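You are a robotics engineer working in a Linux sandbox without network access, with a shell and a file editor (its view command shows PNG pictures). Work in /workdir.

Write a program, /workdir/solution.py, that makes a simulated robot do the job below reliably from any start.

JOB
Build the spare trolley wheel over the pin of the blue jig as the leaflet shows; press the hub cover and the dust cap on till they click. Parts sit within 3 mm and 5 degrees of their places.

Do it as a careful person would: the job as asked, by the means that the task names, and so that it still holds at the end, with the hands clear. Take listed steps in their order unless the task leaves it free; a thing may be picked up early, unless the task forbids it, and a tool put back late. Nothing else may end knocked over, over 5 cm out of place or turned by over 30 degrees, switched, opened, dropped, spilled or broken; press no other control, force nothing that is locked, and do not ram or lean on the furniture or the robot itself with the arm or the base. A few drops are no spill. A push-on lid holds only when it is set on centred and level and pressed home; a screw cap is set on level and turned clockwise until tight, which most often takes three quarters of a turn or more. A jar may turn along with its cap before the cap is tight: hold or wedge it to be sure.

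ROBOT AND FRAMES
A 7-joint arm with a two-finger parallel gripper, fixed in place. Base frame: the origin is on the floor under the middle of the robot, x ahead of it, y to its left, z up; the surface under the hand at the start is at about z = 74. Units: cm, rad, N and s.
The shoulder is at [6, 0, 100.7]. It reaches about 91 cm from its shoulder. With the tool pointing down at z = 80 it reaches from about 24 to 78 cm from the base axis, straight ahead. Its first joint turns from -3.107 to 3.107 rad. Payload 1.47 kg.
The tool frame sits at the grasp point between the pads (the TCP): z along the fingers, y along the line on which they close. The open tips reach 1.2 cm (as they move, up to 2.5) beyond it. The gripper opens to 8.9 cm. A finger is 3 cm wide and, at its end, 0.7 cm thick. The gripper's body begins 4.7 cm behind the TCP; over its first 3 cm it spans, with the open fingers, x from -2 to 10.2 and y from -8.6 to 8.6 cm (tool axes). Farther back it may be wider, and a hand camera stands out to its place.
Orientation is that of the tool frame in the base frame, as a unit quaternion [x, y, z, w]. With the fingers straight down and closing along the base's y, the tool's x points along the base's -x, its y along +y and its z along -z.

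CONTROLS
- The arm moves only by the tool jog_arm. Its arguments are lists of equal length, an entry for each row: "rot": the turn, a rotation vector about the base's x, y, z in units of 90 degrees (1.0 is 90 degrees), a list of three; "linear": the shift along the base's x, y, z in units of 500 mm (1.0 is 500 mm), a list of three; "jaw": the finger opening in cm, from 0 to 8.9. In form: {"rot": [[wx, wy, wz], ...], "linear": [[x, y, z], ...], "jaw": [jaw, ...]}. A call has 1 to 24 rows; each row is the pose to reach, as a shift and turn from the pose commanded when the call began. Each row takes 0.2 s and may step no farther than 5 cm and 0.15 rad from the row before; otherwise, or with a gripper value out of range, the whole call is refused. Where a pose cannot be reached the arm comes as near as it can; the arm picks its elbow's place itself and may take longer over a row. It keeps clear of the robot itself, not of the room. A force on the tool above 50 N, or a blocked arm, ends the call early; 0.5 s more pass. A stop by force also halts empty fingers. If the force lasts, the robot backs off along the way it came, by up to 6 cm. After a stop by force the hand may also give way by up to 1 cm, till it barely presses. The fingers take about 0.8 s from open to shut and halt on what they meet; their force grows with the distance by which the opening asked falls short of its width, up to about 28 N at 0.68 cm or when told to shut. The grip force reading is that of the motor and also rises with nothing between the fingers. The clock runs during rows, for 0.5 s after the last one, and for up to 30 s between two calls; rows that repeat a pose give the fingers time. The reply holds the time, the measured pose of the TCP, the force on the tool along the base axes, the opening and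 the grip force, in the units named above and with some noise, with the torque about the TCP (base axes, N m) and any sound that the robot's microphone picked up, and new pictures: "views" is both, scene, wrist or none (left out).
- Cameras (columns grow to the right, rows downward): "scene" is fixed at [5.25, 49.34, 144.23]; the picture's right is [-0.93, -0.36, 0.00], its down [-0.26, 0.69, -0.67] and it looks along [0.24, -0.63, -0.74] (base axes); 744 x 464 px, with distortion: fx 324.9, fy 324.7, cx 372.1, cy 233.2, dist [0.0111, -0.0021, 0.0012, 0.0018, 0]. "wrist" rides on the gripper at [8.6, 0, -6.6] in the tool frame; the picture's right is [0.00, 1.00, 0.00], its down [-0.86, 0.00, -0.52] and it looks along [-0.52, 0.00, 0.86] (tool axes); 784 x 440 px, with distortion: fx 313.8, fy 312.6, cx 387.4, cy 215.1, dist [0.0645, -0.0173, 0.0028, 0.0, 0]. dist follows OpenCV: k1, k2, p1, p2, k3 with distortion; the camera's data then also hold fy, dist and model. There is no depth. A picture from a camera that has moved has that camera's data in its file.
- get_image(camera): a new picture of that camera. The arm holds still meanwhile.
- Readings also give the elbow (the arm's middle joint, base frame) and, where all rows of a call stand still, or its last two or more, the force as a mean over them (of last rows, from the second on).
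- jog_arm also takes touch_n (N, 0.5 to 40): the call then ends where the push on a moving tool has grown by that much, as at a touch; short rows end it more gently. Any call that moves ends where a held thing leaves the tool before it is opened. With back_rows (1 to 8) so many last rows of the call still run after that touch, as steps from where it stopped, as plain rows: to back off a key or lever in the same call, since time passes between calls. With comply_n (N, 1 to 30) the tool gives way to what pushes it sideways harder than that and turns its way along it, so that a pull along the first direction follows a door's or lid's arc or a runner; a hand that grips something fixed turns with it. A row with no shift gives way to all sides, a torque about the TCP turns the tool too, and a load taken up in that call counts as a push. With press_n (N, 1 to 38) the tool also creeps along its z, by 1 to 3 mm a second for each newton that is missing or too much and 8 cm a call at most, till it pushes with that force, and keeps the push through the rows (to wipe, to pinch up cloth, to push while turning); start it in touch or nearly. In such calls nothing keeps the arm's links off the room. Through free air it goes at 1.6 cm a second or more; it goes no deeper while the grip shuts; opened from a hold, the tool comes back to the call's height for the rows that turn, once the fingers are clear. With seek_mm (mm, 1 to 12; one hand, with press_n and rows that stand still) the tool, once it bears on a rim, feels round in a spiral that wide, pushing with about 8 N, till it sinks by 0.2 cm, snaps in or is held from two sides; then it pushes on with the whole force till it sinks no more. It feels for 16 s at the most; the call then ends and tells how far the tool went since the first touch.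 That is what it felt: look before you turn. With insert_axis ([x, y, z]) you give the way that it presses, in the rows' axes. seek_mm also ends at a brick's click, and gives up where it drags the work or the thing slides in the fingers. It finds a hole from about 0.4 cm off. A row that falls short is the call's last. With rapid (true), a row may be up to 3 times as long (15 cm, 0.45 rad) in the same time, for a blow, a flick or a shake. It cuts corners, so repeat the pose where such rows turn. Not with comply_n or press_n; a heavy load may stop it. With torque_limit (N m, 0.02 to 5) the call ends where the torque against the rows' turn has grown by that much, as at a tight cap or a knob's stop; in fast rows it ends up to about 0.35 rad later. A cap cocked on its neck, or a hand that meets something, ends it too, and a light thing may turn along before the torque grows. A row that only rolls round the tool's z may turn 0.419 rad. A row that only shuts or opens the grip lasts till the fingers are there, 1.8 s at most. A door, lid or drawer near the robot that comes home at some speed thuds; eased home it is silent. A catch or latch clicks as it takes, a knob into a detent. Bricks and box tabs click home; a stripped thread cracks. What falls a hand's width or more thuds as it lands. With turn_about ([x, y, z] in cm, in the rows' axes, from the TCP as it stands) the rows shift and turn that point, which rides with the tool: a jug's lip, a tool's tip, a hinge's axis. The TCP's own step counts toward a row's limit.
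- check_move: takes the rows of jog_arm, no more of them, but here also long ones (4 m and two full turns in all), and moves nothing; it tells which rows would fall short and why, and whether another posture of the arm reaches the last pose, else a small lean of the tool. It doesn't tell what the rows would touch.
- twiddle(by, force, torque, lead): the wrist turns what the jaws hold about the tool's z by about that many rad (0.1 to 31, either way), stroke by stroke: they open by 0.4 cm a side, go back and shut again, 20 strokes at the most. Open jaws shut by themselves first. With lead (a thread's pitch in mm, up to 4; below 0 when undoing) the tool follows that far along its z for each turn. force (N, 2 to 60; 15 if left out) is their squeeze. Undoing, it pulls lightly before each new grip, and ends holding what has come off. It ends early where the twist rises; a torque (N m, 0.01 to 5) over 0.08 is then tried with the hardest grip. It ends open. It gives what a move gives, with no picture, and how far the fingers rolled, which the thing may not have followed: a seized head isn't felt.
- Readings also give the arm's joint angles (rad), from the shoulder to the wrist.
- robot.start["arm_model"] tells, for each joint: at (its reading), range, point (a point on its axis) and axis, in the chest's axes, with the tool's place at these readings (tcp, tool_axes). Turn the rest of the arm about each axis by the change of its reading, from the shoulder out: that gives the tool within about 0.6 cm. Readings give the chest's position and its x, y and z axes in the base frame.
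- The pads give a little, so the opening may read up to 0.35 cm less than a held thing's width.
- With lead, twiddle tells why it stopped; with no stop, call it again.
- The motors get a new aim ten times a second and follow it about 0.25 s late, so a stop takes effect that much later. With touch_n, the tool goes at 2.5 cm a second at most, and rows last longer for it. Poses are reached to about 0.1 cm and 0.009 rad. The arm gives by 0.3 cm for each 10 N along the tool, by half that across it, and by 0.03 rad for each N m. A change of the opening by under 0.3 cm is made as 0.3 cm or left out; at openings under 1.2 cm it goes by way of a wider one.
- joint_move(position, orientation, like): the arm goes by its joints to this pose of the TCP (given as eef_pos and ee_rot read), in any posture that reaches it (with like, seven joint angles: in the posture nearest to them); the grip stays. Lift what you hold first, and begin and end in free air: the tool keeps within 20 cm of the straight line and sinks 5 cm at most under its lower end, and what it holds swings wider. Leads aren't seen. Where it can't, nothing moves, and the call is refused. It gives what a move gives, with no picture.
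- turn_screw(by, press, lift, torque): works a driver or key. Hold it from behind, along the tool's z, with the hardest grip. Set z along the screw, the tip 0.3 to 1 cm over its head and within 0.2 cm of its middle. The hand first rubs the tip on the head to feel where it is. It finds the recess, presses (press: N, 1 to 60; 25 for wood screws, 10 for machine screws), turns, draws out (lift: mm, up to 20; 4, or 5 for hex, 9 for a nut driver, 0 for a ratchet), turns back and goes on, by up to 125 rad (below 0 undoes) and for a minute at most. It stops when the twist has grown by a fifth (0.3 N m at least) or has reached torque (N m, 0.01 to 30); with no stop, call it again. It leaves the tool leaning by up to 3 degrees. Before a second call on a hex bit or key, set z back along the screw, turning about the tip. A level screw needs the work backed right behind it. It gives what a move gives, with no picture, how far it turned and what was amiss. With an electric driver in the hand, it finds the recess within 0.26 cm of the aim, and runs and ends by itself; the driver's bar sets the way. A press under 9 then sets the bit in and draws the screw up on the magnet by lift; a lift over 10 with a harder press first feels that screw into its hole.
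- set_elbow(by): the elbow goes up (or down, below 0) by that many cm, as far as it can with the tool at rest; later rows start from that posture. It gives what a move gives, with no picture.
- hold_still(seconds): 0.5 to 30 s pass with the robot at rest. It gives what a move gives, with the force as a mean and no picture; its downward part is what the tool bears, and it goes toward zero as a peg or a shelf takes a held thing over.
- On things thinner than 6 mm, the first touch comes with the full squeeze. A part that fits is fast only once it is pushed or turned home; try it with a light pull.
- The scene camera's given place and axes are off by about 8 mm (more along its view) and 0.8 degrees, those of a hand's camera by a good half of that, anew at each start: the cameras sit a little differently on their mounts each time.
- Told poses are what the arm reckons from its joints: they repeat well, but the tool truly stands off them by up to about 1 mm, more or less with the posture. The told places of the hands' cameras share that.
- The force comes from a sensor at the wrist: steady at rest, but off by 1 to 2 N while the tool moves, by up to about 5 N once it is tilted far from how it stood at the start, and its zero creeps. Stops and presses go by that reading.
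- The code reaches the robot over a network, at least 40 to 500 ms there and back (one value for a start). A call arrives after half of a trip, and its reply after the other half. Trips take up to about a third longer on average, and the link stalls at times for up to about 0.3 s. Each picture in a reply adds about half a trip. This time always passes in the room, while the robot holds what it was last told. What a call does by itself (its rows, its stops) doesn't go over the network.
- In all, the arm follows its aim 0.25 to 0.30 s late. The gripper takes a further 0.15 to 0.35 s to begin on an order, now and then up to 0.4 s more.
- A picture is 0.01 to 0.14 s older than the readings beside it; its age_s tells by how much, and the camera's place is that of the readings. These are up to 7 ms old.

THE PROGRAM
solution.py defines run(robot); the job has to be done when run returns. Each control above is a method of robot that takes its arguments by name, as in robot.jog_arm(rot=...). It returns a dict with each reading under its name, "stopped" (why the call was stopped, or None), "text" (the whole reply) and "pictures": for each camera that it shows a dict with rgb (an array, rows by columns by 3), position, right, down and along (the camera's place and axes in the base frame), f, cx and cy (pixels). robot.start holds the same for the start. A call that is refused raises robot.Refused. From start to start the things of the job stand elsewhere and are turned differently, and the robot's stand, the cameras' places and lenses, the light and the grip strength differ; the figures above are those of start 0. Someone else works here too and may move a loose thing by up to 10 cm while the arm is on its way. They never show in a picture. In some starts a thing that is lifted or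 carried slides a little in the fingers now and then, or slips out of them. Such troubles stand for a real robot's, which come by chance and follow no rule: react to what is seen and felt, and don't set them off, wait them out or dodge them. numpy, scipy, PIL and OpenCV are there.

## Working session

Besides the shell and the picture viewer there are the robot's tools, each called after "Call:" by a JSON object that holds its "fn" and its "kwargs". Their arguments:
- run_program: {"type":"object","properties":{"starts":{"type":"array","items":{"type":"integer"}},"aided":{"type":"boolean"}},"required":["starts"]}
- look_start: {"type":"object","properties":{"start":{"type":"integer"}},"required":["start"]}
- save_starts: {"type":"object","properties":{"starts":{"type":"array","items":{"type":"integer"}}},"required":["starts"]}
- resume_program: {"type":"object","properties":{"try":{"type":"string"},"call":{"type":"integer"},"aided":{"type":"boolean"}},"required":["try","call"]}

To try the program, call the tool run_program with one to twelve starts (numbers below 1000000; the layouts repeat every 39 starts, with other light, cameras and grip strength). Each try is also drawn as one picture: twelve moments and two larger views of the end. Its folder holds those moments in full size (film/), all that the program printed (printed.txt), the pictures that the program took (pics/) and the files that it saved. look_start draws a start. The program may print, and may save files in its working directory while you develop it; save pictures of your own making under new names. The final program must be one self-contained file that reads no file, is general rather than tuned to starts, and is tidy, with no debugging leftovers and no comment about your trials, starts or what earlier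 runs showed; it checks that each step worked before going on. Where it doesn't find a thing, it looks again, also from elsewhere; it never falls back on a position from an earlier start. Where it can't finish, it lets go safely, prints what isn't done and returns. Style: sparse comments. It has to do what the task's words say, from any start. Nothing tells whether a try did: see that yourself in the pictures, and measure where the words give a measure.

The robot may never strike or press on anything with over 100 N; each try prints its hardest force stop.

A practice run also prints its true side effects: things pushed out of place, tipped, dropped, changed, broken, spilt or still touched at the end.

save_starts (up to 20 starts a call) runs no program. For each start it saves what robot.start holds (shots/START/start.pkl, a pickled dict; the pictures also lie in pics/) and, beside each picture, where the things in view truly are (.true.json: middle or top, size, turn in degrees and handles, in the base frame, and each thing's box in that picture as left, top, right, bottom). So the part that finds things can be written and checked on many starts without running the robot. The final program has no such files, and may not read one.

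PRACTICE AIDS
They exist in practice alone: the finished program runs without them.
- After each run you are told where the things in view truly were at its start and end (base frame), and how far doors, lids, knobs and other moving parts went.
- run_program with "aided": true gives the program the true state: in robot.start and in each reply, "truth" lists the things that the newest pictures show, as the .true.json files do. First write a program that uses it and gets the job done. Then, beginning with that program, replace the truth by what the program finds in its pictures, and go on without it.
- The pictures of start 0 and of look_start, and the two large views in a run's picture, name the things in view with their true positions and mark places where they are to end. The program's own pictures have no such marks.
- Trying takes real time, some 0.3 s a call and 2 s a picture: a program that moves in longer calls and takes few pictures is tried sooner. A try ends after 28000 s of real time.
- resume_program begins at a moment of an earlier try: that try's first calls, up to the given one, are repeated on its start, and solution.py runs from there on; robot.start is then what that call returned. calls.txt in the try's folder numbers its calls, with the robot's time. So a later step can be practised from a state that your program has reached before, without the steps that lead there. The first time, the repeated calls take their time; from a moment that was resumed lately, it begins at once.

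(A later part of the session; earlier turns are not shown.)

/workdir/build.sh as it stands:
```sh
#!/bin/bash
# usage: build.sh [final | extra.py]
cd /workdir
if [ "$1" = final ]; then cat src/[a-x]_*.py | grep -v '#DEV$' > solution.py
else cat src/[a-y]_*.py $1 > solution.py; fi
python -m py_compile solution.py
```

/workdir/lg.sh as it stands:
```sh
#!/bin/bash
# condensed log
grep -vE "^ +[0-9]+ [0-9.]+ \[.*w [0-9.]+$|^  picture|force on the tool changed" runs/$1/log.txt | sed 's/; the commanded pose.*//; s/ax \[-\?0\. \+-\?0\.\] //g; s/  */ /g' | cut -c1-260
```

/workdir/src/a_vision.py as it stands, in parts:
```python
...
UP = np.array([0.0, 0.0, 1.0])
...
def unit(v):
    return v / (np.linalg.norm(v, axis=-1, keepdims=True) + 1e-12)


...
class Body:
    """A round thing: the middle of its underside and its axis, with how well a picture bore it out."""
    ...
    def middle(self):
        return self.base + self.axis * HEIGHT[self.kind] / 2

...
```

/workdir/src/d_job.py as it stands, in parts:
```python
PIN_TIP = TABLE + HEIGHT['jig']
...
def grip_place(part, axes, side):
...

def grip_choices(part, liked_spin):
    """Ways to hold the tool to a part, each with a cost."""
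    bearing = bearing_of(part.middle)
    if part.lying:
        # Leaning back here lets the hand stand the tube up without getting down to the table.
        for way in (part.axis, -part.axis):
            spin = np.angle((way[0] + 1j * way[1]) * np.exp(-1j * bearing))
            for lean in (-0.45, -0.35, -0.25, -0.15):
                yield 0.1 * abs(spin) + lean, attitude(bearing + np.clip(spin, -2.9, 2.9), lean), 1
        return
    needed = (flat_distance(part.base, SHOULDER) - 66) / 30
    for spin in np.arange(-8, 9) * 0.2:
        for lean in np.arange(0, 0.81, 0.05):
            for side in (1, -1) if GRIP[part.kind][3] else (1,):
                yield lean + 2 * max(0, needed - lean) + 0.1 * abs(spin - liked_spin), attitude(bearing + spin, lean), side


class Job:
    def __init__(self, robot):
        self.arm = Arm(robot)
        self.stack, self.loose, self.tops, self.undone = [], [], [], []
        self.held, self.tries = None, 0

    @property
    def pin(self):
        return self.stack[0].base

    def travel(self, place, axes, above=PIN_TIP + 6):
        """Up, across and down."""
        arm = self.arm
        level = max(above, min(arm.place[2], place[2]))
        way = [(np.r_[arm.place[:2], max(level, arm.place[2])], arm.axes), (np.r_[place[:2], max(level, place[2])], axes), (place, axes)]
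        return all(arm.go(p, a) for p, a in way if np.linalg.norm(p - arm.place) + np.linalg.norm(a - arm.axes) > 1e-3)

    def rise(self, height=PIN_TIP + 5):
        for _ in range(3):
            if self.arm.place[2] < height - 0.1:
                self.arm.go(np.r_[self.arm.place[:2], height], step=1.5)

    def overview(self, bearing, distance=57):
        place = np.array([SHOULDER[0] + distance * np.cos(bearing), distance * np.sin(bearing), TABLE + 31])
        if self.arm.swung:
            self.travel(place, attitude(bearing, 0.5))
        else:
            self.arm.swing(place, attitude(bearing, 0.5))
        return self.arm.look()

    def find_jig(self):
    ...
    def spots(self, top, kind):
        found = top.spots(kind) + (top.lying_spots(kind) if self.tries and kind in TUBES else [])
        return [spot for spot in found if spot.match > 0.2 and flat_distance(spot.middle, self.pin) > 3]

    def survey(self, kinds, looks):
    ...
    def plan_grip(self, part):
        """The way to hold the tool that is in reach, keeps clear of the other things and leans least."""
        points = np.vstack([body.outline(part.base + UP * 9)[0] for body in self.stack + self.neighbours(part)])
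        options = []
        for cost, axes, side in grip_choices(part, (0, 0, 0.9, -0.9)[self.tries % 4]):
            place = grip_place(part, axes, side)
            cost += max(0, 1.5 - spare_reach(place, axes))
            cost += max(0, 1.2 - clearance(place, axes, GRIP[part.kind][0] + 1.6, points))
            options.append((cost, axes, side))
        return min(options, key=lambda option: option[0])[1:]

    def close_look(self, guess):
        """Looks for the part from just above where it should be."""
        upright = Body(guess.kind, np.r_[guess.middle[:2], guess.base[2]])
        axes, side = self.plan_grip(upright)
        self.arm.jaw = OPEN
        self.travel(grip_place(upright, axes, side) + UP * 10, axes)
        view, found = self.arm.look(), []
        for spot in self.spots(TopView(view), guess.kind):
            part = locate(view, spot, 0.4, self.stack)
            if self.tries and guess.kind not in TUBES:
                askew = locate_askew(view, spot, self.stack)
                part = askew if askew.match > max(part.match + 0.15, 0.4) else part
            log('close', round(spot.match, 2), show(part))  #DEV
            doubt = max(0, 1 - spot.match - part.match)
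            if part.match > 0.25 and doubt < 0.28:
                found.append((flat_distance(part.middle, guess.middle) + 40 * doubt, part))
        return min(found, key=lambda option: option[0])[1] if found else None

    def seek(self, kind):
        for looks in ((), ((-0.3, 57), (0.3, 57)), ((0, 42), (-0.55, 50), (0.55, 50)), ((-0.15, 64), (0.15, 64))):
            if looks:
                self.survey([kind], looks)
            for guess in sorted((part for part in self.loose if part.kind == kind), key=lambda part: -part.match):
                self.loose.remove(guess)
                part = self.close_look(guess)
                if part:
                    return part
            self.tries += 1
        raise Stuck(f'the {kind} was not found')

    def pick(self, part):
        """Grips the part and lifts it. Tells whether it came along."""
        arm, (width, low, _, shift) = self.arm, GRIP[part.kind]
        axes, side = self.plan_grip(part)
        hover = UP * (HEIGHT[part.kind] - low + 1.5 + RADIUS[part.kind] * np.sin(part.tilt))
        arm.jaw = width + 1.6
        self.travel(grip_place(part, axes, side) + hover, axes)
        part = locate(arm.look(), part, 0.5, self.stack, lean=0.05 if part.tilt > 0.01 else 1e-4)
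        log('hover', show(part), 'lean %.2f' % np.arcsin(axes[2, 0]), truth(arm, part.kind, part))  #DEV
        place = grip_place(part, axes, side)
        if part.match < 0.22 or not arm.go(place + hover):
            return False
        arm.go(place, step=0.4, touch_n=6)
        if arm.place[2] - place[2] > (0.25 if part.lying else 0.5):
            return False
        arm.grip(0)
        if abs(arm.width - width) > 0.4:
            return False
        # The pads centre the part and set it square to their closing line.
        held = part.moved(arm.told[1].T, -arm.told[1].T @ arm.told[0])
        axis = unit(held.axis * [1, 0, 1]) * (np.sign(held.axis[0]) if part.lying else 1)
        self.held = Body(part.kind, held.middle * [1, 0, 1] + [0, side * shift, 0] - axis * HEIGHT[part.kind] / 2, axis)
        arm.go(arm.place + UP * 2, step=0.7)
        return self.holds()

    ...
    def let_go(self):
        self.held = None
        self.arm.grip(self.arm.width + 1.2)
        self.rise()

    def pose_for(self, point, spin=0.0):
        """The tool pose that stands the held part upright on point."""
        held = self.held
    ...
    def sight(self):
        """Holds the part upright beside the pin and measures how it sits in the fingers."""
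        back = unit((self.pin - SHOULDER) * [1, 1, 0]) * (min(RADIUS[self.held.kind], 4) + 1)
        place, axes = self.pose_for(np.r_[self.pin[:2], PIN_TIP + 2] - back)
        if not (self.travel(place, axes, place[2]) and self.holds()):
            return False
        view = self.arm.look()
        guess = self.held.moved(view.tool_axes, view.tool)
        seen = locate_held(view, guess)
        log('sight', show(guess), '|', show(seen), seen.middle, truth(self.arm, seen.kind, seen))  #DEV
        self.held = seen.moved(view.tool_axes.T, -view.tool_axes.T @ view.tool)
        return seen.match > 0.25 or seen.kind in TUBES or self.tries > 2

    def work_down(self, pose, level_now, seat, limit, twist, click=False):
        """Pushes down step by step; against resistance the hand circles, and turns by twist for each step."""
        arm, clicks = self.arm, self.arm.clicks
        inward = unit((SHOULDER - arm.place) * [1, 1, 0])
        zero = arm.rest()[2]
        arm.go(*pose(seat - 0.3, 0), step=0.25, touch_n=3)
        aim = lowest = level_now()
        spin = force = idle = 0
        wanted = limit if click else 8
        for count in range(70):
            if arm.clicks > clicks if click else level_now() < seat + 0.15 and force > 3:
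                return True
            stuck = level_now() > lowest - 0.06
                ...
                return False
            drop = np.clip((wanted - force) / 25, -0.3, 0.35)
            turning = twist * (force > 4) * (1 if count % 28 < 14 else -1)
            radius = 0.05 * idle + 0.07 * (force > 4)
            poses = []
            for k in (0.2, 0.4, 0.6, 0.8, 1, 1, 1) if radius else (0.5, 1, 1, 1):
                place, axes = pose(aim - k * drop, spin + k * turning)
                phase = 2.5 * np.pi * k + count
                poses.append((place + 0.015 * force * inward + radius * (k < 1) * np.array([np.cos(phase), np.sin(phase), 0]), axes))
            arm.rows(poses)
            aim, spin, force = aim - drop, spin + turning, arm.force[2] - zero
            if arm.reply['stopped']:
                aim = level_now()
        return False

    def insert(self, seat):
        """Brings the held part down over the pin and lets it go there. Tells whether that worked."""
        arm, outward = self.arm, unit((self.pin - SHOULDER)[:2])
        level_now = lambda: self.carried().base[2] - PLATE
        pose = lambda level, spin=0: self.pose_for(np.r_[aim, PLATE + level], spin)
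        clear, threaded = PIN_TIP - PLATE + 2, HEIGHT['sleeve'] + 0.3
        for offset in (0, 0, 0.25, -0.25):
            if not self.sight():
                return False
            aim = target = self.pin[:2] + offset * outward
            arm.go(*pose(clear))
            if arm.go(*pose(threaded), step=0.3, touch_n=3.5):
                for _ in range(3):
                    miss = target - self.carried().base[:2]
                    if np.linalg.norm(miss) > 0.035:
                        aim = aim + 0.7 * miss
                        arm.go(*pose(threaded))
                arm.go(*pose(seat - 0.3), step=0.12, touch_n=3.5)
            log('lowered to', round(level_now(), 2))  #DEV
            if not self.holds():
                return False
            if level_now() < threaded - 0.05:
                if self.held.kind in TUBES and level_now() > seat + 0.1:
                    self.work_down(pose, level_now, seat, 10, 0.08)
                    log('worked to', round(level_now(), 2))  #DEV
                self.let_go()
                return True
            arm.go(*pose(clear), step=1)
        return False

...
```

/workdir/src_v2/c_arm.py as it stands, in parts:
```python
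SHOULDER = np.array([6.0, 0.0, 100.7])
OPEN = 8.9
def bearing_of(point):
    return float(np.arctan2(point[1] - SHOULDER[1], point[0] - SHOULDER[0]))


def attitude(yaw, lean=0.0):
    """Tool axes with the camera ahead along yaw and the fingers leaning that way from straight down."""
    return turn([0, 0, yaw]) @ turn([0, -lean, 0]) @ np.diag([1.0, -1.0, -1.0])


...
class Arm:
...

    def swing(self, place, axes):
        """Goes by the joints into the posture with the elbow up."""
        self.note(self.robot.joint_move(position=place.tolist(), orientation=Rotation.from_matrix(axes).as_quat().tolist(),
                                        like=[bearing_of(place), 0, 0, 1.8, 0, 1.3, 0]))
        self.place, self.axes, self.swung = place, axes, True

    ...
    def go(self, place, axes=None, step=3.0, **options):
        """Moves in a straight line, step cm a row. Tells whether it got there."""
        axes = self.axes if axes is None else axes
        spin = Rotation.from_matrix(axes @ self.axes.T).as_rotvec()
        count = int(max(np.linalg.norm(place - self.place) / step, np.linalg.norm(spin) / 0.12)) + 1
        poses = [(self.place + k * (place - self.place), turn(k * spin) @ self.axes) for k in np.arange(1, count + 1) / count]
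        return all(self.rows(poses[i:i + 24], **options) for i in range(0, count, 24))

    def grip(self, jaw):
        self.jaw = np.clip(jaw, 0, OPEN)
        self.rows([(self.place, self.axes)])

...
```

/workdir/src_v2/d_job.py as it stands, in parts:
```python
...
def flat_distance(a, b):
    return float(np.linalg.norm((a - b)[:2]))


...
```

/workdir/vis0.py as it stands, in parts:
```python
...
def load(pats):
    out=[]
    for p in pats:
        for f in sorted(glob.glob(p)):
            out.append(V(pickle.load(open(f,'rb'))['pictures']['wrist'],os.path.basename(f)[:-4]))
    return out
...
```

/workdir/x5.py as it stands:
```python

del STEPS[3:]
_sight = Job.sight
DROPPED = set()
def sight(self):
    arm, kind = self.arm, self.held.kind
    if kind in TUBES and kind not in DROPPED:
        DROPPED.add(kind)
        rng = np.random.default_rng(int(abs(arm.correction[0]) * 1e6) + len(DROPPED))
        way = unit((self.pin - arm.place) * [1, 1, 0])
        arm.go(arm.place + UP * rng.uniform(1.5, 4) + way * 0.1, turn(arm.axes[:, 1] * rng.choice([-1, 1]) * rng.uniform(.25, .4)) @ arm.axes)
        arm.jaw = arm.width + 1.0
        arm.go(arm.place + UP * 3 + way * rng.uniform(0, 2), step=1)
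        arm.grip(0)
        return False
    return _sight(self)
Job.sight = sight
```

```bash
cd /workdir && for s in 140 142 143; do echo == $s; ./lg.sh 021_start$s | grep -v "^close 0.[23].* m 0.[012]" | sed -n '/SLIP/,$p' | cut -c1-190 | head -48; done
```

```text
== 140
NOTE SLIP [72.74 4.94 82.59]
STEP sleeve 1
close 0.36 sleeve [73.43 3.98 75.2 ] ax [ 0. -0.] m 0.50
hover sleeve [73.43 3.94 75.19] ax [ 0. -0.] m 0.59 lean 0.05 ('TRUE', ([73.4, 4.1, 77.7], 0, -68.0))
sight sleeve [63.99 20.38 82.98] ax [-0. 0.1] m 0.00 | sleeve [63.94 20.36 83.05] ax [0.8 0.4] m 0.65 [63.97 20.38 85.59] ('TRUE', ([64.0, 20.5, 85.6], 0, -52.0))
lowered to 0.06
inspect sleeve [65.5 20.94 75.18] ax [ 0.1 -0.5] m 0.75 level -0.02 ('TRUE', ([65.5, 21.1, 77.7], 0, -52.0))
STEP bearing 0
close 0.66 bearing [55.93 22.62 74. ] m 0.67
hover bearing [55.93 22.59 74. ] m 0.68 lean 0.10 ('TRUE', ([55.9, 22.7, 74.5], 0, 8.0))
sight bearing [63.11 20.05 82.96] ax [-0.6 0.2] m 0.00 | bearing [63.08 20.05 82.99] ax [-0.5 0.3] m 0.75 [63.08 20.05 83.49] ('TRUE', ([63.1, 20.2, 83.5], 1, 3.0))
lowered to 4.94
inspect bearing [65.52 20.93 79.98] ax [ 0. -0.1] m 0.71 level 4.78 ('TRUE', ([65.6, 21.1, 80.6], 0, 3.0))
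pressed True 0.04 [-0.33 -0.33 4.35]
inspect bearing [65.52 20.89 75.23] ax [-0.2 -0.7] m 0.62 level 0.03 ('TRUE', ([65.5, 21.0, 75.7], 0, 40.0))
STEP spacer 0
close 0.59 spacer [60.06 13.29 74. ] m 0.61
hover spacer [60.04 13.29 73.99] ax [ 0. -0.] m 0.53 lean 0.05 ('TRUE', ([60.0, 13.4, 75.3], 0, -158.0))
NOTE SLIP [61.09 13.84 83.11]
STEP spacer 1
close 0.35 spacer [59.58 -8.72 74.9 ] ax [-48.5 30.5] m 0.35
loose cap [74. 27.] 0.92; tyre [56. 41.] 0.82; dish [77. 39.] 0.80; bearing [72. 15.] 0.73; cover [52. 9.] 0.62; bearing [72. 53.] 0.22; tyre [58. 38.] 0.21; spacer [59. -7.] 0.37; spacer [ 
close 0.24 spacer [ 52.39 -10.69 74. ] m 0.31
close 0.21 spacer [59.75 -8.26 74.9 ] ax [-50.9 26.3] m 0.56
hover spacer [59.92 -8.27 74.9 ] ax [-50.1 27.9] m 0.29 lean -0.45 ('TRUE', ([58.6, -7.6, 74.9], 90, 63.0))
STEP spacer 3
loose cap [74. 27.] 0.92; tyre [56. 41.] 0.82; dish [77. 39.] 0.80; bearing [72. 15.] 0.73; cover [52. 9.] 0.62; bearing [72. 53.] 0.22; tyre [58. 38.] 0.21; spacer [59. -7.] 0.36; spacer [8
close 0.21 spacer [ 52.6 -10.77 74. ] m 0.34
loose cap [74. 27.] 0.92; tyre [56. 41.] 0.82; dish [77. 39.] 0.80; bearing [72. 15.] 0.73; cover [52. 9.] 0.62; bearing [72. 53.] 0.22; tyre [58. 38.] 0.21; spacer [60. -9.] 0.43; spacer [ 
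close 0.24 spacer [ 52.5 -10.77 74. ] ax [ 0. -0.] m 0.30
close 0.23 spacer [ 52.2 -10.88 74. ] m 0.31
close 0.33 spacer [59.74 -8.35 74.9 ] ax [-50.2 27.5] m 0.54
hover spacer [59.76 -8.26 74.89] ax [-51.2 25.8] m 0.49 lean -0.45 ('TRUE', ([58.6, -7.6, 74.9], 90, 63.0))
STEP spacer 6
loose cap [74. 27.] 0.92; tyre [56. 41.] 0.82; dish [77. 39.] 0.80; bearing [72. 15.] 0.73; cover [52. 9.] 0.62; bearing [72. 53.] 0.22; tyre [58. 38.] 0.21; spacer [59. -7.] 0.38; spacer [9
close 0.21 spacer [59.75 -8.32 74.9 ] ax [-50.9 26.3] m 0.46
 171 315.6 [92.32 10.3 87.55] F [-1. -0.5 1.6] w 8.88 out of reach, approached as far as the arm can: row 13 (row 13: the arm is stretched; short by 1.4 cm and 0.052 rad)
loose cap [74. 27.] 0.92; tyre [56. 41.] 0.82; dish [77. 39.] 0.80; bearing [72. 15.] 0.73; cover [52. 9.] 0.62; bearing [72. 53.] 0.22; tyre [58. 38.] 0.21; spacer [60. -9.] 0.45; spacer [ 
close 0.22 spacer [ 51.9 -10.84 74. ] m 0.30
close 0.33 spacer [59.8 -8.26 74.91] ax [-52.3 23.4] m 0.38
loose cap [74. 27.] 0.92; tyre [56. 41.] 0.82; dish [77. 39.] 0.80; bearing [72. 15.] 0.73; cover [52. 9.] 0.62; bearing [72. 53.] 0.22; tyre [58. 38.] 0.21; spacer [78. 57.] 0.29; spacer [8
 191 361.4 [74.99 53.79 88.52] F [-0.2 -0.6 -1.6] w 8.84 out of reach, approached as far as the arm can: row 11 (row 11: the arm is stretched; short by 0.7 cm and 0.0 rad)
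 193 363.8 [75.04 53.79 89.04] F [-0.2 -0.6 0. ] w 8.84 out of reach, approached as far as the arm can: row 1 (row 1: the arm is stretched; short by 2.5 cm and 0.017 rad)
 195 368.8 [91.3 20.83 87.54] F [-0.1 -0.7 0. ] w 8.84 out of reach, approached as far as the arm can: row 13 (row 13: the arm is stretched; short by 2.0 cm and 0.017 rad)
 197 371.0 [91.53 19.93 87.53] F [-0.3 -0.7 -0.2] w 8.84 out of reach, approached as far as the arm can: row 1 (row 1: the arm is stretched; short by 1.9 cm and 0.017 rad)
 200 375.0 [91.27 19.93 94.74] F [ 0.1 -0.4 0. ] w 8.84 out of reach, approached as far as the arm can: row 6 (row 6: the arm is stretched; short by 1.5 cm and 0.0 rad)
 201 376.2 [91.06 19.87 96.78] F [ 0. -0.6 0. ] w 8.84 out of reach, approached as far as the arm can: row 2 (row 2: the arm is stretched; short by 0.8 cm and 0.0 rad)
 202 377.7 [90.93 19.75 97.89] F [-0.1 -0.7 0.1] w 8.84 out of reach, approached as far as the arm can: row 2 (row 2: the arm is stretched; short by 1.1 cm and 0.0 rad)
== 142
NOTE SLIP [70.01 -4.84 82.35]
STEP sleeve 1
close 0.46 sleeve [75.7 9.58 74.6 ] ax [-56.6 8.6] m 0.64
hover sleeve [75.64 9.82 74.59] ax [-56.7 8.5] m 0.69 lean -0.45 ('TRUE', ([73.0, 10.2, 74.6], 90, 81.0))
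sight sleeve [54.05 10.74 82.99] ax [-0.3 0. ] m 0.00 | sleeve [54.06 10.72 83. ] ax [-0.6 -0.2] m 0.63 [54.03 10.71 85.54] ('TRUE', ([53.9, 10.7, 85.6], 0, -8.0))
lowered to -0.06
inspect sleeve [55.52 11.01 75.19] ax [0.4 0.2] m 0.75 level -0.01 ('TRUE', ([55.5, 11.0, 77.7], 0, -8.0))
STEP bearing 0
close 0.63 bearing [51.06 6.84 74. ] ax [ 0. -0.] m 0.76
hover bearing [51.02 6.81 73.99] m 0.86 lean 0.10 ('TRUE', ([51.0, 6.8, 74.5], 0, -81.0))
NOTE SLIP [51.03 6.8 76.01]
STEP bearing 1
close 0.63 bearing [51.07 6.84 74. ] ax [ 0. -0.] m 0.76
hover bearing [51.05 6.82 73.99] ax [ 0. -0.] m 0.86 lean 0.10 ('TRUE', ([51.0, 6.8, 74.5], 0, -91.0))
sight bearing [53.09 10.55 82.98] ax [ 0. -0.2] m 0.00 | bearing [53.09 10.51 83.04] ax [-0.1 -0.1] m 0.82 [53.09 10.51 83.54] ('TRUE', ([53.0, 10.5, 83.5], 0, -122.0))
lowered to 5.18
inspect bearing [55.51 11.06 80.06] ax [ 1.3 -0.1] m 0.87 level 4.86 ('TRUE', ([55.5, 11.1, 80.6], 1, -122.0))
pressed True 0.02 [-0.19 -0.45 4.13]
inspect bearing [55.55 11. 75.24] ax [-0.1 -0.1] m 0.77 level 0.04 ('TRUE', ([55.5, 11.0, 75.7], 0, -109.0))
STEP spacer 0
close 0.7 spacer [44.76 2.88 73.99] m 0.67
hover spacer [44.76 2.87 73.99] ax [ 0. -0.] m 0.80 lean 0.00 ('TRUE', ([44.7, 2.8, 75.3], 0, 171.0))
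NOTE SLIP [44.74 3.38 82.73]
STEP spacer 1
close 0.35 spacer [42.91 2.8 74.89] ax [57.2 2.4] m 0.62
 138 201.4 [44.33 3.33 86.99] F [ 0.1 -0.5 -0.1] w 3.4 out of reach, approached as far as the arm can: row 10 (row 10: joint 6, 7 at its end (1 is at the shoulder); short by 0.2 cm and 0.14 
hover spacer [42.89 2.74 74.9 ] ax [57.2 3.7] m 0.65 lean -0.45 ('TRUE', ([44.1, 2.8, 74.9], 90, 93.0))
STEP spacer 2
loose cap [41. 10.] 0.91; dish [58. 27.] 0.81; tyre [39. 24.] 0.61; cover [56. -5.] 0.59; spacer [69. 51.] 0.29; spacer [68. 48.] 0.29; spacer [69. 56.] 0.27; spacer [90. 2.] 0.21; spacer [8
 150 222.4 [60.49 37.15 97.85] F [ 0. -0.1 0.2] w 8.88 out of reach, approached as far as the arm can: row 5 (row 5: the arm is stretched; short by 1.6 cm and 0.017 rad)
close 0.27 spacer [69.44 56.34 74. ] ax [ 0. -0.] m 0.35
close 0.27 spacer [69.34 50.54 74. ] m 0.30
 152 224.9 [60.54 37.14 97.78] F [ 0.1 -0.4 0.4] w 8.88 out of reach, approached as far as the arm can: row 1 (row 1: the arm is stretched; short by 2.6 cm and 0.052 rad)
close 0.27 spacer [69.39 56.11 74. ] m 0.32
close 0.26 spacer [69.34 50.59 74. ] m 0.35
close 0.26 spacer [69.4 61.94 74. ] m 0.32
 154 227.2 [60.57 37.29 97.65] F [-0.2 -0.5 0.2] w 8.88 out of reach, approached as far as the arm can: row 1 (row 1: the arm is stretched; short by 2.6 cm and 0.017 rad)
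close 0.29 spacer [69.34 50.58 74. ] m 0.36
close 0.27 spacer [69.41 56.39 74. ] m 0.33
 156 230.5 [68.83 26.95 94.64] F [0.1 0.2 0.4] w 8.88 out of reach, approached as far as the arm can: row 5 (row 5: the arm is stretched; short by 1.0 cm and 0.017 rad)
close 0.26 spacer [69.6 56.13 74.01] m 0.31
 158 232.6 [68.85 27.07 94.53] F [-0.2 -0.2 0.4] w 8.88 out of reach, approached as far as the arm can: row 1 (row 1: the arm is stretched; short by 2.8 cm and 0.035 rad)
close 0.27 spacer [69.61 56.14 74.01] m 0.30
loose cap [41. 10.] 0.91; dish [58. 27.] 0.81; tyre [39. 24.] 0.61; cover [56. -5.] 0.59; spacer [43. 3.] 0.42; spacer [67. 48.] 0.28; spacer [ 42. -21.] 0.26; spacer [ 48. -19.] 0.24; space
close 0.37 spacer [42.65 2.75 74.89] ax [57.3 1.5] m 0.51
 168 255.9 [43.48 2.88 87.52] F [-0.4 -0.3 0.1] w 3.4 out of reach, approached as far as the arm can: row 12 (row 12: joint 6, 7 at its end (1 is at the shoulder); short by 0.1 cm and 0.122 
hover spacer [42.58 2.76 74.89] ax [57.3 2.1] m 0.67 lean -0.45 ('TRUE', ([43.9, 2.7, 74.9], 90, 92.0))
STEP spacer 5
== 143
NOTE SLIP [56.89 -1.96 83.98]
STEP sleeve 1
close 0.35 sleeve [57.53 7.64 74.59] ax [57.1 4.9] m 0.76
hover sleeve [57.38 7.65 74.59] ax [57.1 5. ] m 0.65 lean -0.45 ('TRUE', ([60.1, 7.7, 74.6], 90, 95.0))
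sight sleeve [53.84 10.76 82.99] ax [ 0. -0.] m 0.00 | sleeve [53.82 10.65 83.19] ax [-1.2 1.4] m 0.62 [53.77 10.71 85.73] ('TRUE', ([53.8, 10.7, 85.7], 1, 27.0))
lowered to 4.33
worked to 0.05
inspect sleeve [55.36 11.19 74.89] ax [ 0.3 -0.4] m 0.68 level -0.31 ('TRUE', ([55.5, 11.0, 77.7], 0, 27.0))
STEP bearing 0
close 0.56 bearing [68.81 15.48 74. ] ax [ 0. -0.] m 0.79
hover bearing [68.8 15.44 73.99] ax [ 0. -0.] m 0.85 lean 0.00 ('TRUE', ([68.9, 15.3, 74.5], 0, -1.0))
sight bearing [52.88 10.66 82.93] ax [ 0.2 -0.4] m 0.00 | bearing [52.87 10.69 82.92] ax [ 0.1 -0.1] m 0.87 [52.87 10.69 83.42] ('TRUE', ([53.0, 10.6, 83.4], 0, -2.0))
lowered to 4.9
inspect bearing [55.39 11.11 80.07] ax [0.2 0.1] m 0.85 level 4.87 ('TRUE', ([55.5, 11.0, 80.6], 0, -2.0))
pressed True 0.02 [-0.46 -0.25 3.16]
inspect bearing [55.38 11.1 75.27] ax [-0.3 0.1] m 0.75 level 0.07 ('TRUE', ([55.5, 11.0, 75.7], 0, 19.0))
STEP spacer 0
close 0.64 spacer [63. 12.47 74. ] ax [ 0. -0.] m 0.74
hover spacer [63.02 12.42 73.99] m 0.65 lean 0.00 ('TRUE', ([63.1, 12.3, 75.3], 0, -137.0))
NOTE SLIP [61.05 12.07 81.96]
STEP spacer 1
loose cap [ 60. -14.] 0.91; dish [59. 30.] 0.82; tyre [36. 25.] 0.64; cover [47. 7.] 0.63; bearing [76. 36.] 0.57; spacer [59. 12.] 0.30; spacer [69. 56.] 0.28; spacer [69. 51.] 0.26; spacer
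close 0.25 spacer [69.1 55.85 74. ] ax [ 0. -0.] m 0.34
loose cap [ 60. -14.] 0.91; dish [59. 30.] 0.82; tyre [36. 25.] 0.64; cover [47. 7.] 0.63; bearing [76. 36.] 0.57; spacer [59. 12.] 0.33; spacer [ 42. -20.] 0.26; spacer [67. 48.] 0.25; spac
close 0.23 spacer [ 28.95 -21.22 74. ] m 0.41
close 0.22 spacer [ 41.66 -20.34 74. ] m 0.32
loose cap [ 60. -14.] 0.91; dish [59. 30.] 0.82; tyre [36. 25.] 0.64; cover [47. 7.] 0.63; bearing [76. 36.] 0.57; spacer [91. 33.] 0.34; spacer [59. 12.] 0.34; spacer [81. 31.] 0.32; spacer
 175 341.5 [87.13 30.94 91.29] F [-4.5 -2.8 1. ] w 8.84 out of reach, approached as far as the arm can: row 11 (row 11: the arm is stretched; short by 2.9 cm and 0.035 rad) stopped in row 11
close 0.2 spacer [88.68 30.19 74. ] ax [ 0. -0.] m 0.36
close 0.21 spacer [58.99 11.68 74. ] ax [ 0. -0.] m 0.32
 183 362.1 [85.27 -6.2 89.27] F [-4.3 -5.9 3.8] w 8.89 stopped in row 19: the force on the tool passed its limit at 67 N (the readings are from after the stop)
```

```bash
cd /workdir && f(){ grep -A$3 -m1 "$2" runs/$1/log.txt | sed 's/; the commanded.*//; s/  */ /g' | cut -c1-200; echo; }; f 021_start140 "^hover spacer \[59.92" 6; f 021_start140 "^hover spacer \[59.76" 6; f 021_start142 "^hover spacer \[42.89" 7;  for s in 141 144 145; do echo == $s; ./lg.sh 021_start$s | sed -n '/SLIP/,$p' | grep -v "^loose\|bearing" | cut -c1-190 | head -14; done; python - <<'EOF'
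import pickle,glob,numpy as np
for f in sorted(glob.glob('/workdir/runs/021_start142/v*.pkl')):
    d=pickle.load(open(f,'rb')); s=d['state']
    from scipy.spatial.transform import Rotation as R
    A=R.from_quat(s['ee_rot']).as_matrix(); p=s['eef_pos']
    spin=np.angle((A[0,1]+1j*A[1,1])*1j*np.exp(-1j*np.arctan2(p[1],p[0]-6)))
    if abs(spin)>.7 or abs(A[2,0])>.7: print(f[-7:-4],np.round(p),'spin %.2f lean %.2f'%(spin,np.arcsin(A[2,0])),s['joint angles'])
EOF
```

```text
hover spacer [59.92 -8.27 74.9 ] ax [-50.1 27.9] m 0.29 lean -0.45 ('TRUE', ([58.6, -7.6, 74.9], 90, 63.0))
 134 229.2 [59.33 -7.99 81.49] F [ 0.1 -0.6 0.1] w 3.4
 135 232.0 [59.37 -7.91 78.6 ] F [-0.4 -0.3 1. ] w 3.4 stopped in row 10: the force on the tool changed by as much as was asked
 136 233.4 [59.31 -8.01 78.61] F [ 0.02 -0.38 0.16] w 4.6
 137 235.3 [59.34 -8. 86. ] F [ 0. -0.4 -0.1] w 4.6
STEP spacer 3
 138 236.4 [59.35 -8.02 87.01] F [-0.1 -0.5 0. ] w 4.6

hover spacer [59.76 -8.26 74.89] ax [-51.2 25.8] m 0.49 lean -0.45 ('TRUE', ([58.6, -7.6, 74.9], 90, 63.0))
 160 288.0 [59.16 -8.05 81.41] F [ 0. -0.5 0.1] w 3.36
 161 290.6 [59.16 -8.07 78.6 ] F [-0.4 -0.4 1.1] w 3.4 stopped in row 9: the force on the tool changed by as much as was asked
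 162 292.1 [59.15 -8.07 78.6 ] F [-0.06 -0.4 0.23] w 4.6
 163 293.9 [59.07 -8.06 86.04] F [ 0.1 -0.4 0. ] w 4.6
STEP spacer 6
 164 295.0 [59.15 -8.08 87.03] F [ 0.3 -0.3 0.4] w 4.6

hover spacer [42.89 2.74 74.9 ] ax [57.2 3.7] m 0.65 lean -0.45 ('TRUE', ([44.1, 2.8, 74.9], 90, 93.0))
 140 202.7 [43.55 2.88 81.44] F [-0.2 0. 0.5] w 3.4
 141 205.6 [43.51 2.92 77.1 ] F [-0.1 -0.1 -0.1] w 3.4
 142 207.1 [43.51 2.92 77.12] F [-0.14 -0.06 0.23] w 3.0
 143 208.3 [43.5 2.92 77.12] F [-0.15 -0.04 0.15] w 4.16
 144 210.2 [43.52 2.83 86.07] F [-0.5 -0.4 0. ] w 4.16
STEP spacer 2
 145 211.1 [43.54 2.86 87.03] F [-0.2 -0.2 0. ] w 4.16

== 141
NOTE SLIP [79.34 0.27 84.42]
STEP sleeve 1
close 0.51 sleeve [85.33 -0.28 74.6 ] ax [ 2.3 57.3] m 0.81
 39 52.6 [80.04 0.47 88.62] F [0. 0.2 0. ] w 2.85 out of reach, approached as far as the arm can: row 5 (row 5: the arm is stretched; short by 0.6 cm and 0.122 rad)
hover sleeve [85.27 -0.46 74.59] ax [ 2.3 57.2] m 0.83 lean -0.25 ('TRUE', ([85.5, 2.2, 74.6], 90, 178.0))
 41 53.5 [80.02 0.45 88.43] F [ 0. 0.1 -0.3] w 2.85 out of reach, approached as far as the arm can: row 1 (row 1: the arm is stretched; short by 2.7 cm and 0.0 rad)
STEP sleeve 2
close 0.38 sleeve [85.22 -0.39 74.59] ax [ 2.7 57.2] m 0.85
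 49 69.1 [84.42 2.52 89.74] F [ 0.9 -0.1 0.2] w 2.82 out of reach, approached as far as the arm can: row 2 (row 2: the arm is stretched; short by 0.3 cm and 0.087 rad)
hover sleeve [85.25 -0.45 74.59] ax [ 2.5 57.2] m 0.79 lean -0.35 ('TRUE', ([85.5, 2.2, 74.6], 90, 178.0))
STEP sleeve 4
 55 77.5 [85.18 0.55 86.02] F [0.7 0.2 0.1] w 4.0 out of reach, approached as far as the arm can: row 1 (row 1: the arm is stretched; short by 1.0 cm and 0.0 rad)
close 0.23 sleeve [85.58 -0.27 74.6 ] ax [ 1.9 57.3] m 0.72
 62 92.2 [84.51 1.79 89.14] F [ 0.7 0.3 -0.2] w 2.75 out of reach, approached as far as the arm can: row 5 (row 5: the arm is stretched; short by 0.3 cm and 0.087 rad)
== 144
NOTE SLIP [63.29 10.8 83.24]
STEP sleeve 1
close 0.34 sleeve [57.6 20.09 74.6 ] ax [48. 31.3] m 0.77
hover sleeve [57.58 20.09 74.59] ax [47.8 31.6] m 0.40 lean -0.35 ('TRUE', ([59.7, 21.5, 74.6], 90, -57.0))
sight sleeve [53.8 15.49 82.93] ax [0.4 0.1] m 0.00 | sleeve [53.86 15.52 83.04] ax [-0.3 -0.1] m 0.69 [53.85 15.51 85.58] ('TRUE', ([53.9, 15.5, 85.6], 1, -121.0))
lowered to 0.1
inspect sleeve [55.42 16.01 75.23] ax [0.4 0.1] m 0.68 level 0.03 ('TRUE', ([55.5, 16.0, 77.7], 0, -120.0))
lowered to 4.8
pressed True 0.01 [-1.06 -0.21 6.97]
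STEP spacer 0
close 0.59 spacer [56.12 -6.31 73.99] ax [ 0. -0.] m 0.66
close 0.24 spacer [ 48.81 -16.92 74. ] ax [ 0. -0.] m 0.23
hover spacer [56.14 -6.33 73.99] ax [ 0. -0.] m 0.38 lean 0.00 ('TRUE', ([56.2, -6.3, 75.3], 0, 21.0))
NOTE SLIP [55.03 -4.76 81.29]
== 145
NOTE SLIP [ 65.7 -12.07 81.37]
STEP sleeve 1
close 0.29 sleeve [86.44 2.13 74.6 ] ax [-38.1 42.8] m 0.41
close 0.38 sleeve [85.93 1.37 74.6 ] ax [-37.6 43.2] m 0.46
 54 95.3 [83.06 4.5 88.4 ] F [0.4 0. 0.1] w 2.76 out of reach, approached as far as the arm can: row 14 (row 14: the arm is stretched; short by 0.2 cm and 0.122 rad)
hover sleeve [86.32 1.7 74.59] ax [-37.8 43. ] m 0.68 lean -0.45 ('TRUE', ([84.7, 3.6, 74.6], 90, 41.0))
STEP sleeve 4
close 0.22 sleeve [86.31 1.43 74.6 ] ax [-31. 48.2] m 0.45
close 0.39 sleeve [86.38 1.48 74.6 ] ax [-35.3 45.1] m 0.67
 81 154.3 [83.57 4.46 88.5 ] F [0.3 0.1 0. ] w 2.81 out of reach, approached as far as the arm can: row 13 (row 13: the arm is stretched; short by 0.2 cm and 0.122 rad)
hover sleeve [86.31 1.59 74.6 ] ax [-35.4 45. ] m 0.61 lean -0.45 ('TRUE', ([84.8, 3.5, 74.6], 90, 38.0))
STEP sleeve 8
close 0.23 sleeve [86.58 0.09 74.6 ] ax [-20.3 53.6] m 0.55
 95 181.0 [84.33 2.93 89.06] F [ 0.4 0. -0.3] w 2.76 out of reach, approached as far as the arm can: row 6 (row 6: the arm is stretched; short by 0.2 cm and 0.105 rad)
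004 [55. 10. 85.] spin -1.30 lean -0.00 [0.365, 0.269, -0.166, 2.065, 0.061, 0.815, 1.258]
007 [55. 10. 85.] spin 1.30 lean 0.00 [0.054, 0.264, 0.157, 2.07, -0.054, 0.812, -1.265]
014 [71. 10. 82.] spin 2.84 lean -0.45 [-0.049, 0.623, 0.229, 1.787, -0.71, 0.386, -2.265]
015 [52. 10. 87.] spin -0.00 lean 1.12 [-0.974, 1.244, 1.36, 2.77, 0.344, -1.398, -1.23]
027 [44.  3. 87.] spin 1.21 lean -0.15 [-0.82, 1.258, 1.686, 2.18, 1.733, -1.651, -3.063]
039 [43.  3. 88.] spin 1.27 lean -0.18 [-0.84, 1.227, 1.695, 2.241, 1.728, -1.651, -3.06]
050 [44.  3. 88.] spin -0.99 lean -0.00 [-0.895, 0.672, 1.351, 1.998, 2.4, -1.11, -1.433]
051 [43.  3. 81.] spin 2.90 lean -0.45 [-2.007, -0.11, 2.323, 2.48, 2.536, -0.227, 1.07]
```

```bash
cd /workdir && python - <<'EOF'
import pickle,glob,numpy as np
J=np.array([pickle.load(open(f,'rb'))['state']['joint angles'] for f in glob.glob('/workdir/runs/020_*/v*.pkl')]); print(J.min(0),J.max(0))
p='src/c_arm.py'; s=open(p).read()
s=s.replace('''    def swing(self, place, axes):''','''    @property
    def twisted(self):
        """Whether the elbow has gone to the side or the wrist has flipped over."""
        joints = self.reply['joint angles']
        return abs(joints[2]) > 1.2 or abs(joints[4]) > 2.0 or joints[5] < 0

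    def swing(self, place, axes):''')
open(p,'w').write(s)
p='src/d_job.py'; s=open(p).read()
def rep(a,b):
    global s
    assert s.count(a)==1,(s.count(a),a); s=s.replace(a,b)
rep("def grip_choices(part, liked_spin):","def grip_choices(part, liked_spin, needed_lean):")
rep("    needed = (flat_distance(part.base, SHOULDER) - 66) / 30\n","")
rep("2 * max(0, needed - lean)","2 * max(0, needed_lean - lean)")
rep('''    def travel(self, place, axes, above=PIN_TIP + 6):
        """Up, across and down."""
''','''    @property
    def outward(self):
        return unit((self.pin - SHOULDER) * [1, 1, 0])

    @property
    def guard(self):
        """Once things are not where they were, the empty hand moves so that a touch stops it."""
        return {'touch_n': 10} if self.tries else {}

    def travel(self, place, axes, above=PIN_TIP + 6, **options):
        """Up, across and down."""
''')
rep("return all(arm.go(p, a) for p, a in way","return all(arm.go(p, a, **options) for p, a in way")
rep('''        else:
            self.arm.swing(place, attitude(bearing, 0.5))
''','''        if self.arm.twisted or not self.arm.swung:
            self.arm.swing(place, attitude(bearing, 0.5))
''')
rep('''        return [spot for spot in found if spot.match > 0.2 and flat_distance(spot.middle, self.pin) > 3]
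''','''        return [spot for spot in found if spot.match > 0.2 and 3 < flat_distance(spot.middle, self.pin) < 45
                and flat_distance(spot.middle, SHOULDER) < 90]
''')
rep('''        options = []
        for cost, axes, side in grip_choices(part, (0, 0, 0.9, -0.9)[self.tries % 4]):
''','''        # Leaning adds reach, and lifts the camera off the leaflet behind the jig.
        lean = max((flat_distance(part.base, SHOULDER) - 66) / 30, min(((part.base - self.pin) @ self.outward - 13) / 20, 0.35))
        options = []
        for cost, axes, side in grip_choices(part, (0, 0, 0.9, 0.9, -0.9, -0.9)[self.tries % 6], lean):
''')
rep('''        upright = Body(guess.kind, np.r_[guess.middle[:2], guess.base[2]])
        axes, side = self.plan_grip(upright)
        self.arm.jaw = OPEN
        self.travel(grip_place(upright, axes, side) + UP * 10, axes)
''','''        too_far = max(0, (guess.middle - self.pin) @ self.outward - 20)
        upright = Body(guess.kind, np.r_[guess.middle[:2], guess.base[2]] - too_far * self.outward)
        axes, side = self.plan_grip(upright)
        self.arm.jaw = OPEN
        self.travel(grip_place(upright, axes, side) + UP * 10, axes, **self.guard)
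''')
rep('''            for guess in sorted((part for part in self.loose if part.kind == kind), key=lambda part: -part.match):
''','''            guesses = [part for part in self.loose if part.kind == kind and (self.tries or part.match > 0.3)]
            for guess in sorted(guesses, key=lambda part: -part.match)[:3]:
''')
rep('''        self.travel(grip_place(part, axes, side) + hover, axes)
''','''        if not self.travel(grip_place(part, axes, side) + hover, axes, **self.guard):
            return False
''')
rep('''        self.arm.grip(self.arm.width + 1.2)
        self.rise()
''','''        self.arm.grip(self.arm.width + 1.2)
        self.rise()
        if self.arm.twisted:
            self.overview(bearing_of(self.pin))
''')
rep("back = unit((self.pin - SHOULDER) * [1, 1, 0]) * (min(","back = self.outward * (min(")
rep("        inward = unit((SHOULDER - arm.place) * [1, 1, 0])\n","")
rep("place + 0.015 * force * inward + radius","place - 0.015 * force * self.outward + radius")
rep("        arm, outward = self.arm, unit((self.pin - SHOULDER)[:2])\n","        arm = self.arm\n")
rep("aim = target = self.pin[:2] + offset * outward","aim = target = (self.pin + offset * self.outward)[:2]")
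open(p,'w').write(s)
EOF
sed -i 's/rng.uniform(.25, .4)/rng.uniform(.1, .25)/' x5.py; ./build.sh x5.py
```

```text
[-0.819 -0.305 -0.592  0.916 -0.284 -0.208 -1.587] [0.801 1.23  0.553 2.735 0.438 1.356 1.545]
```

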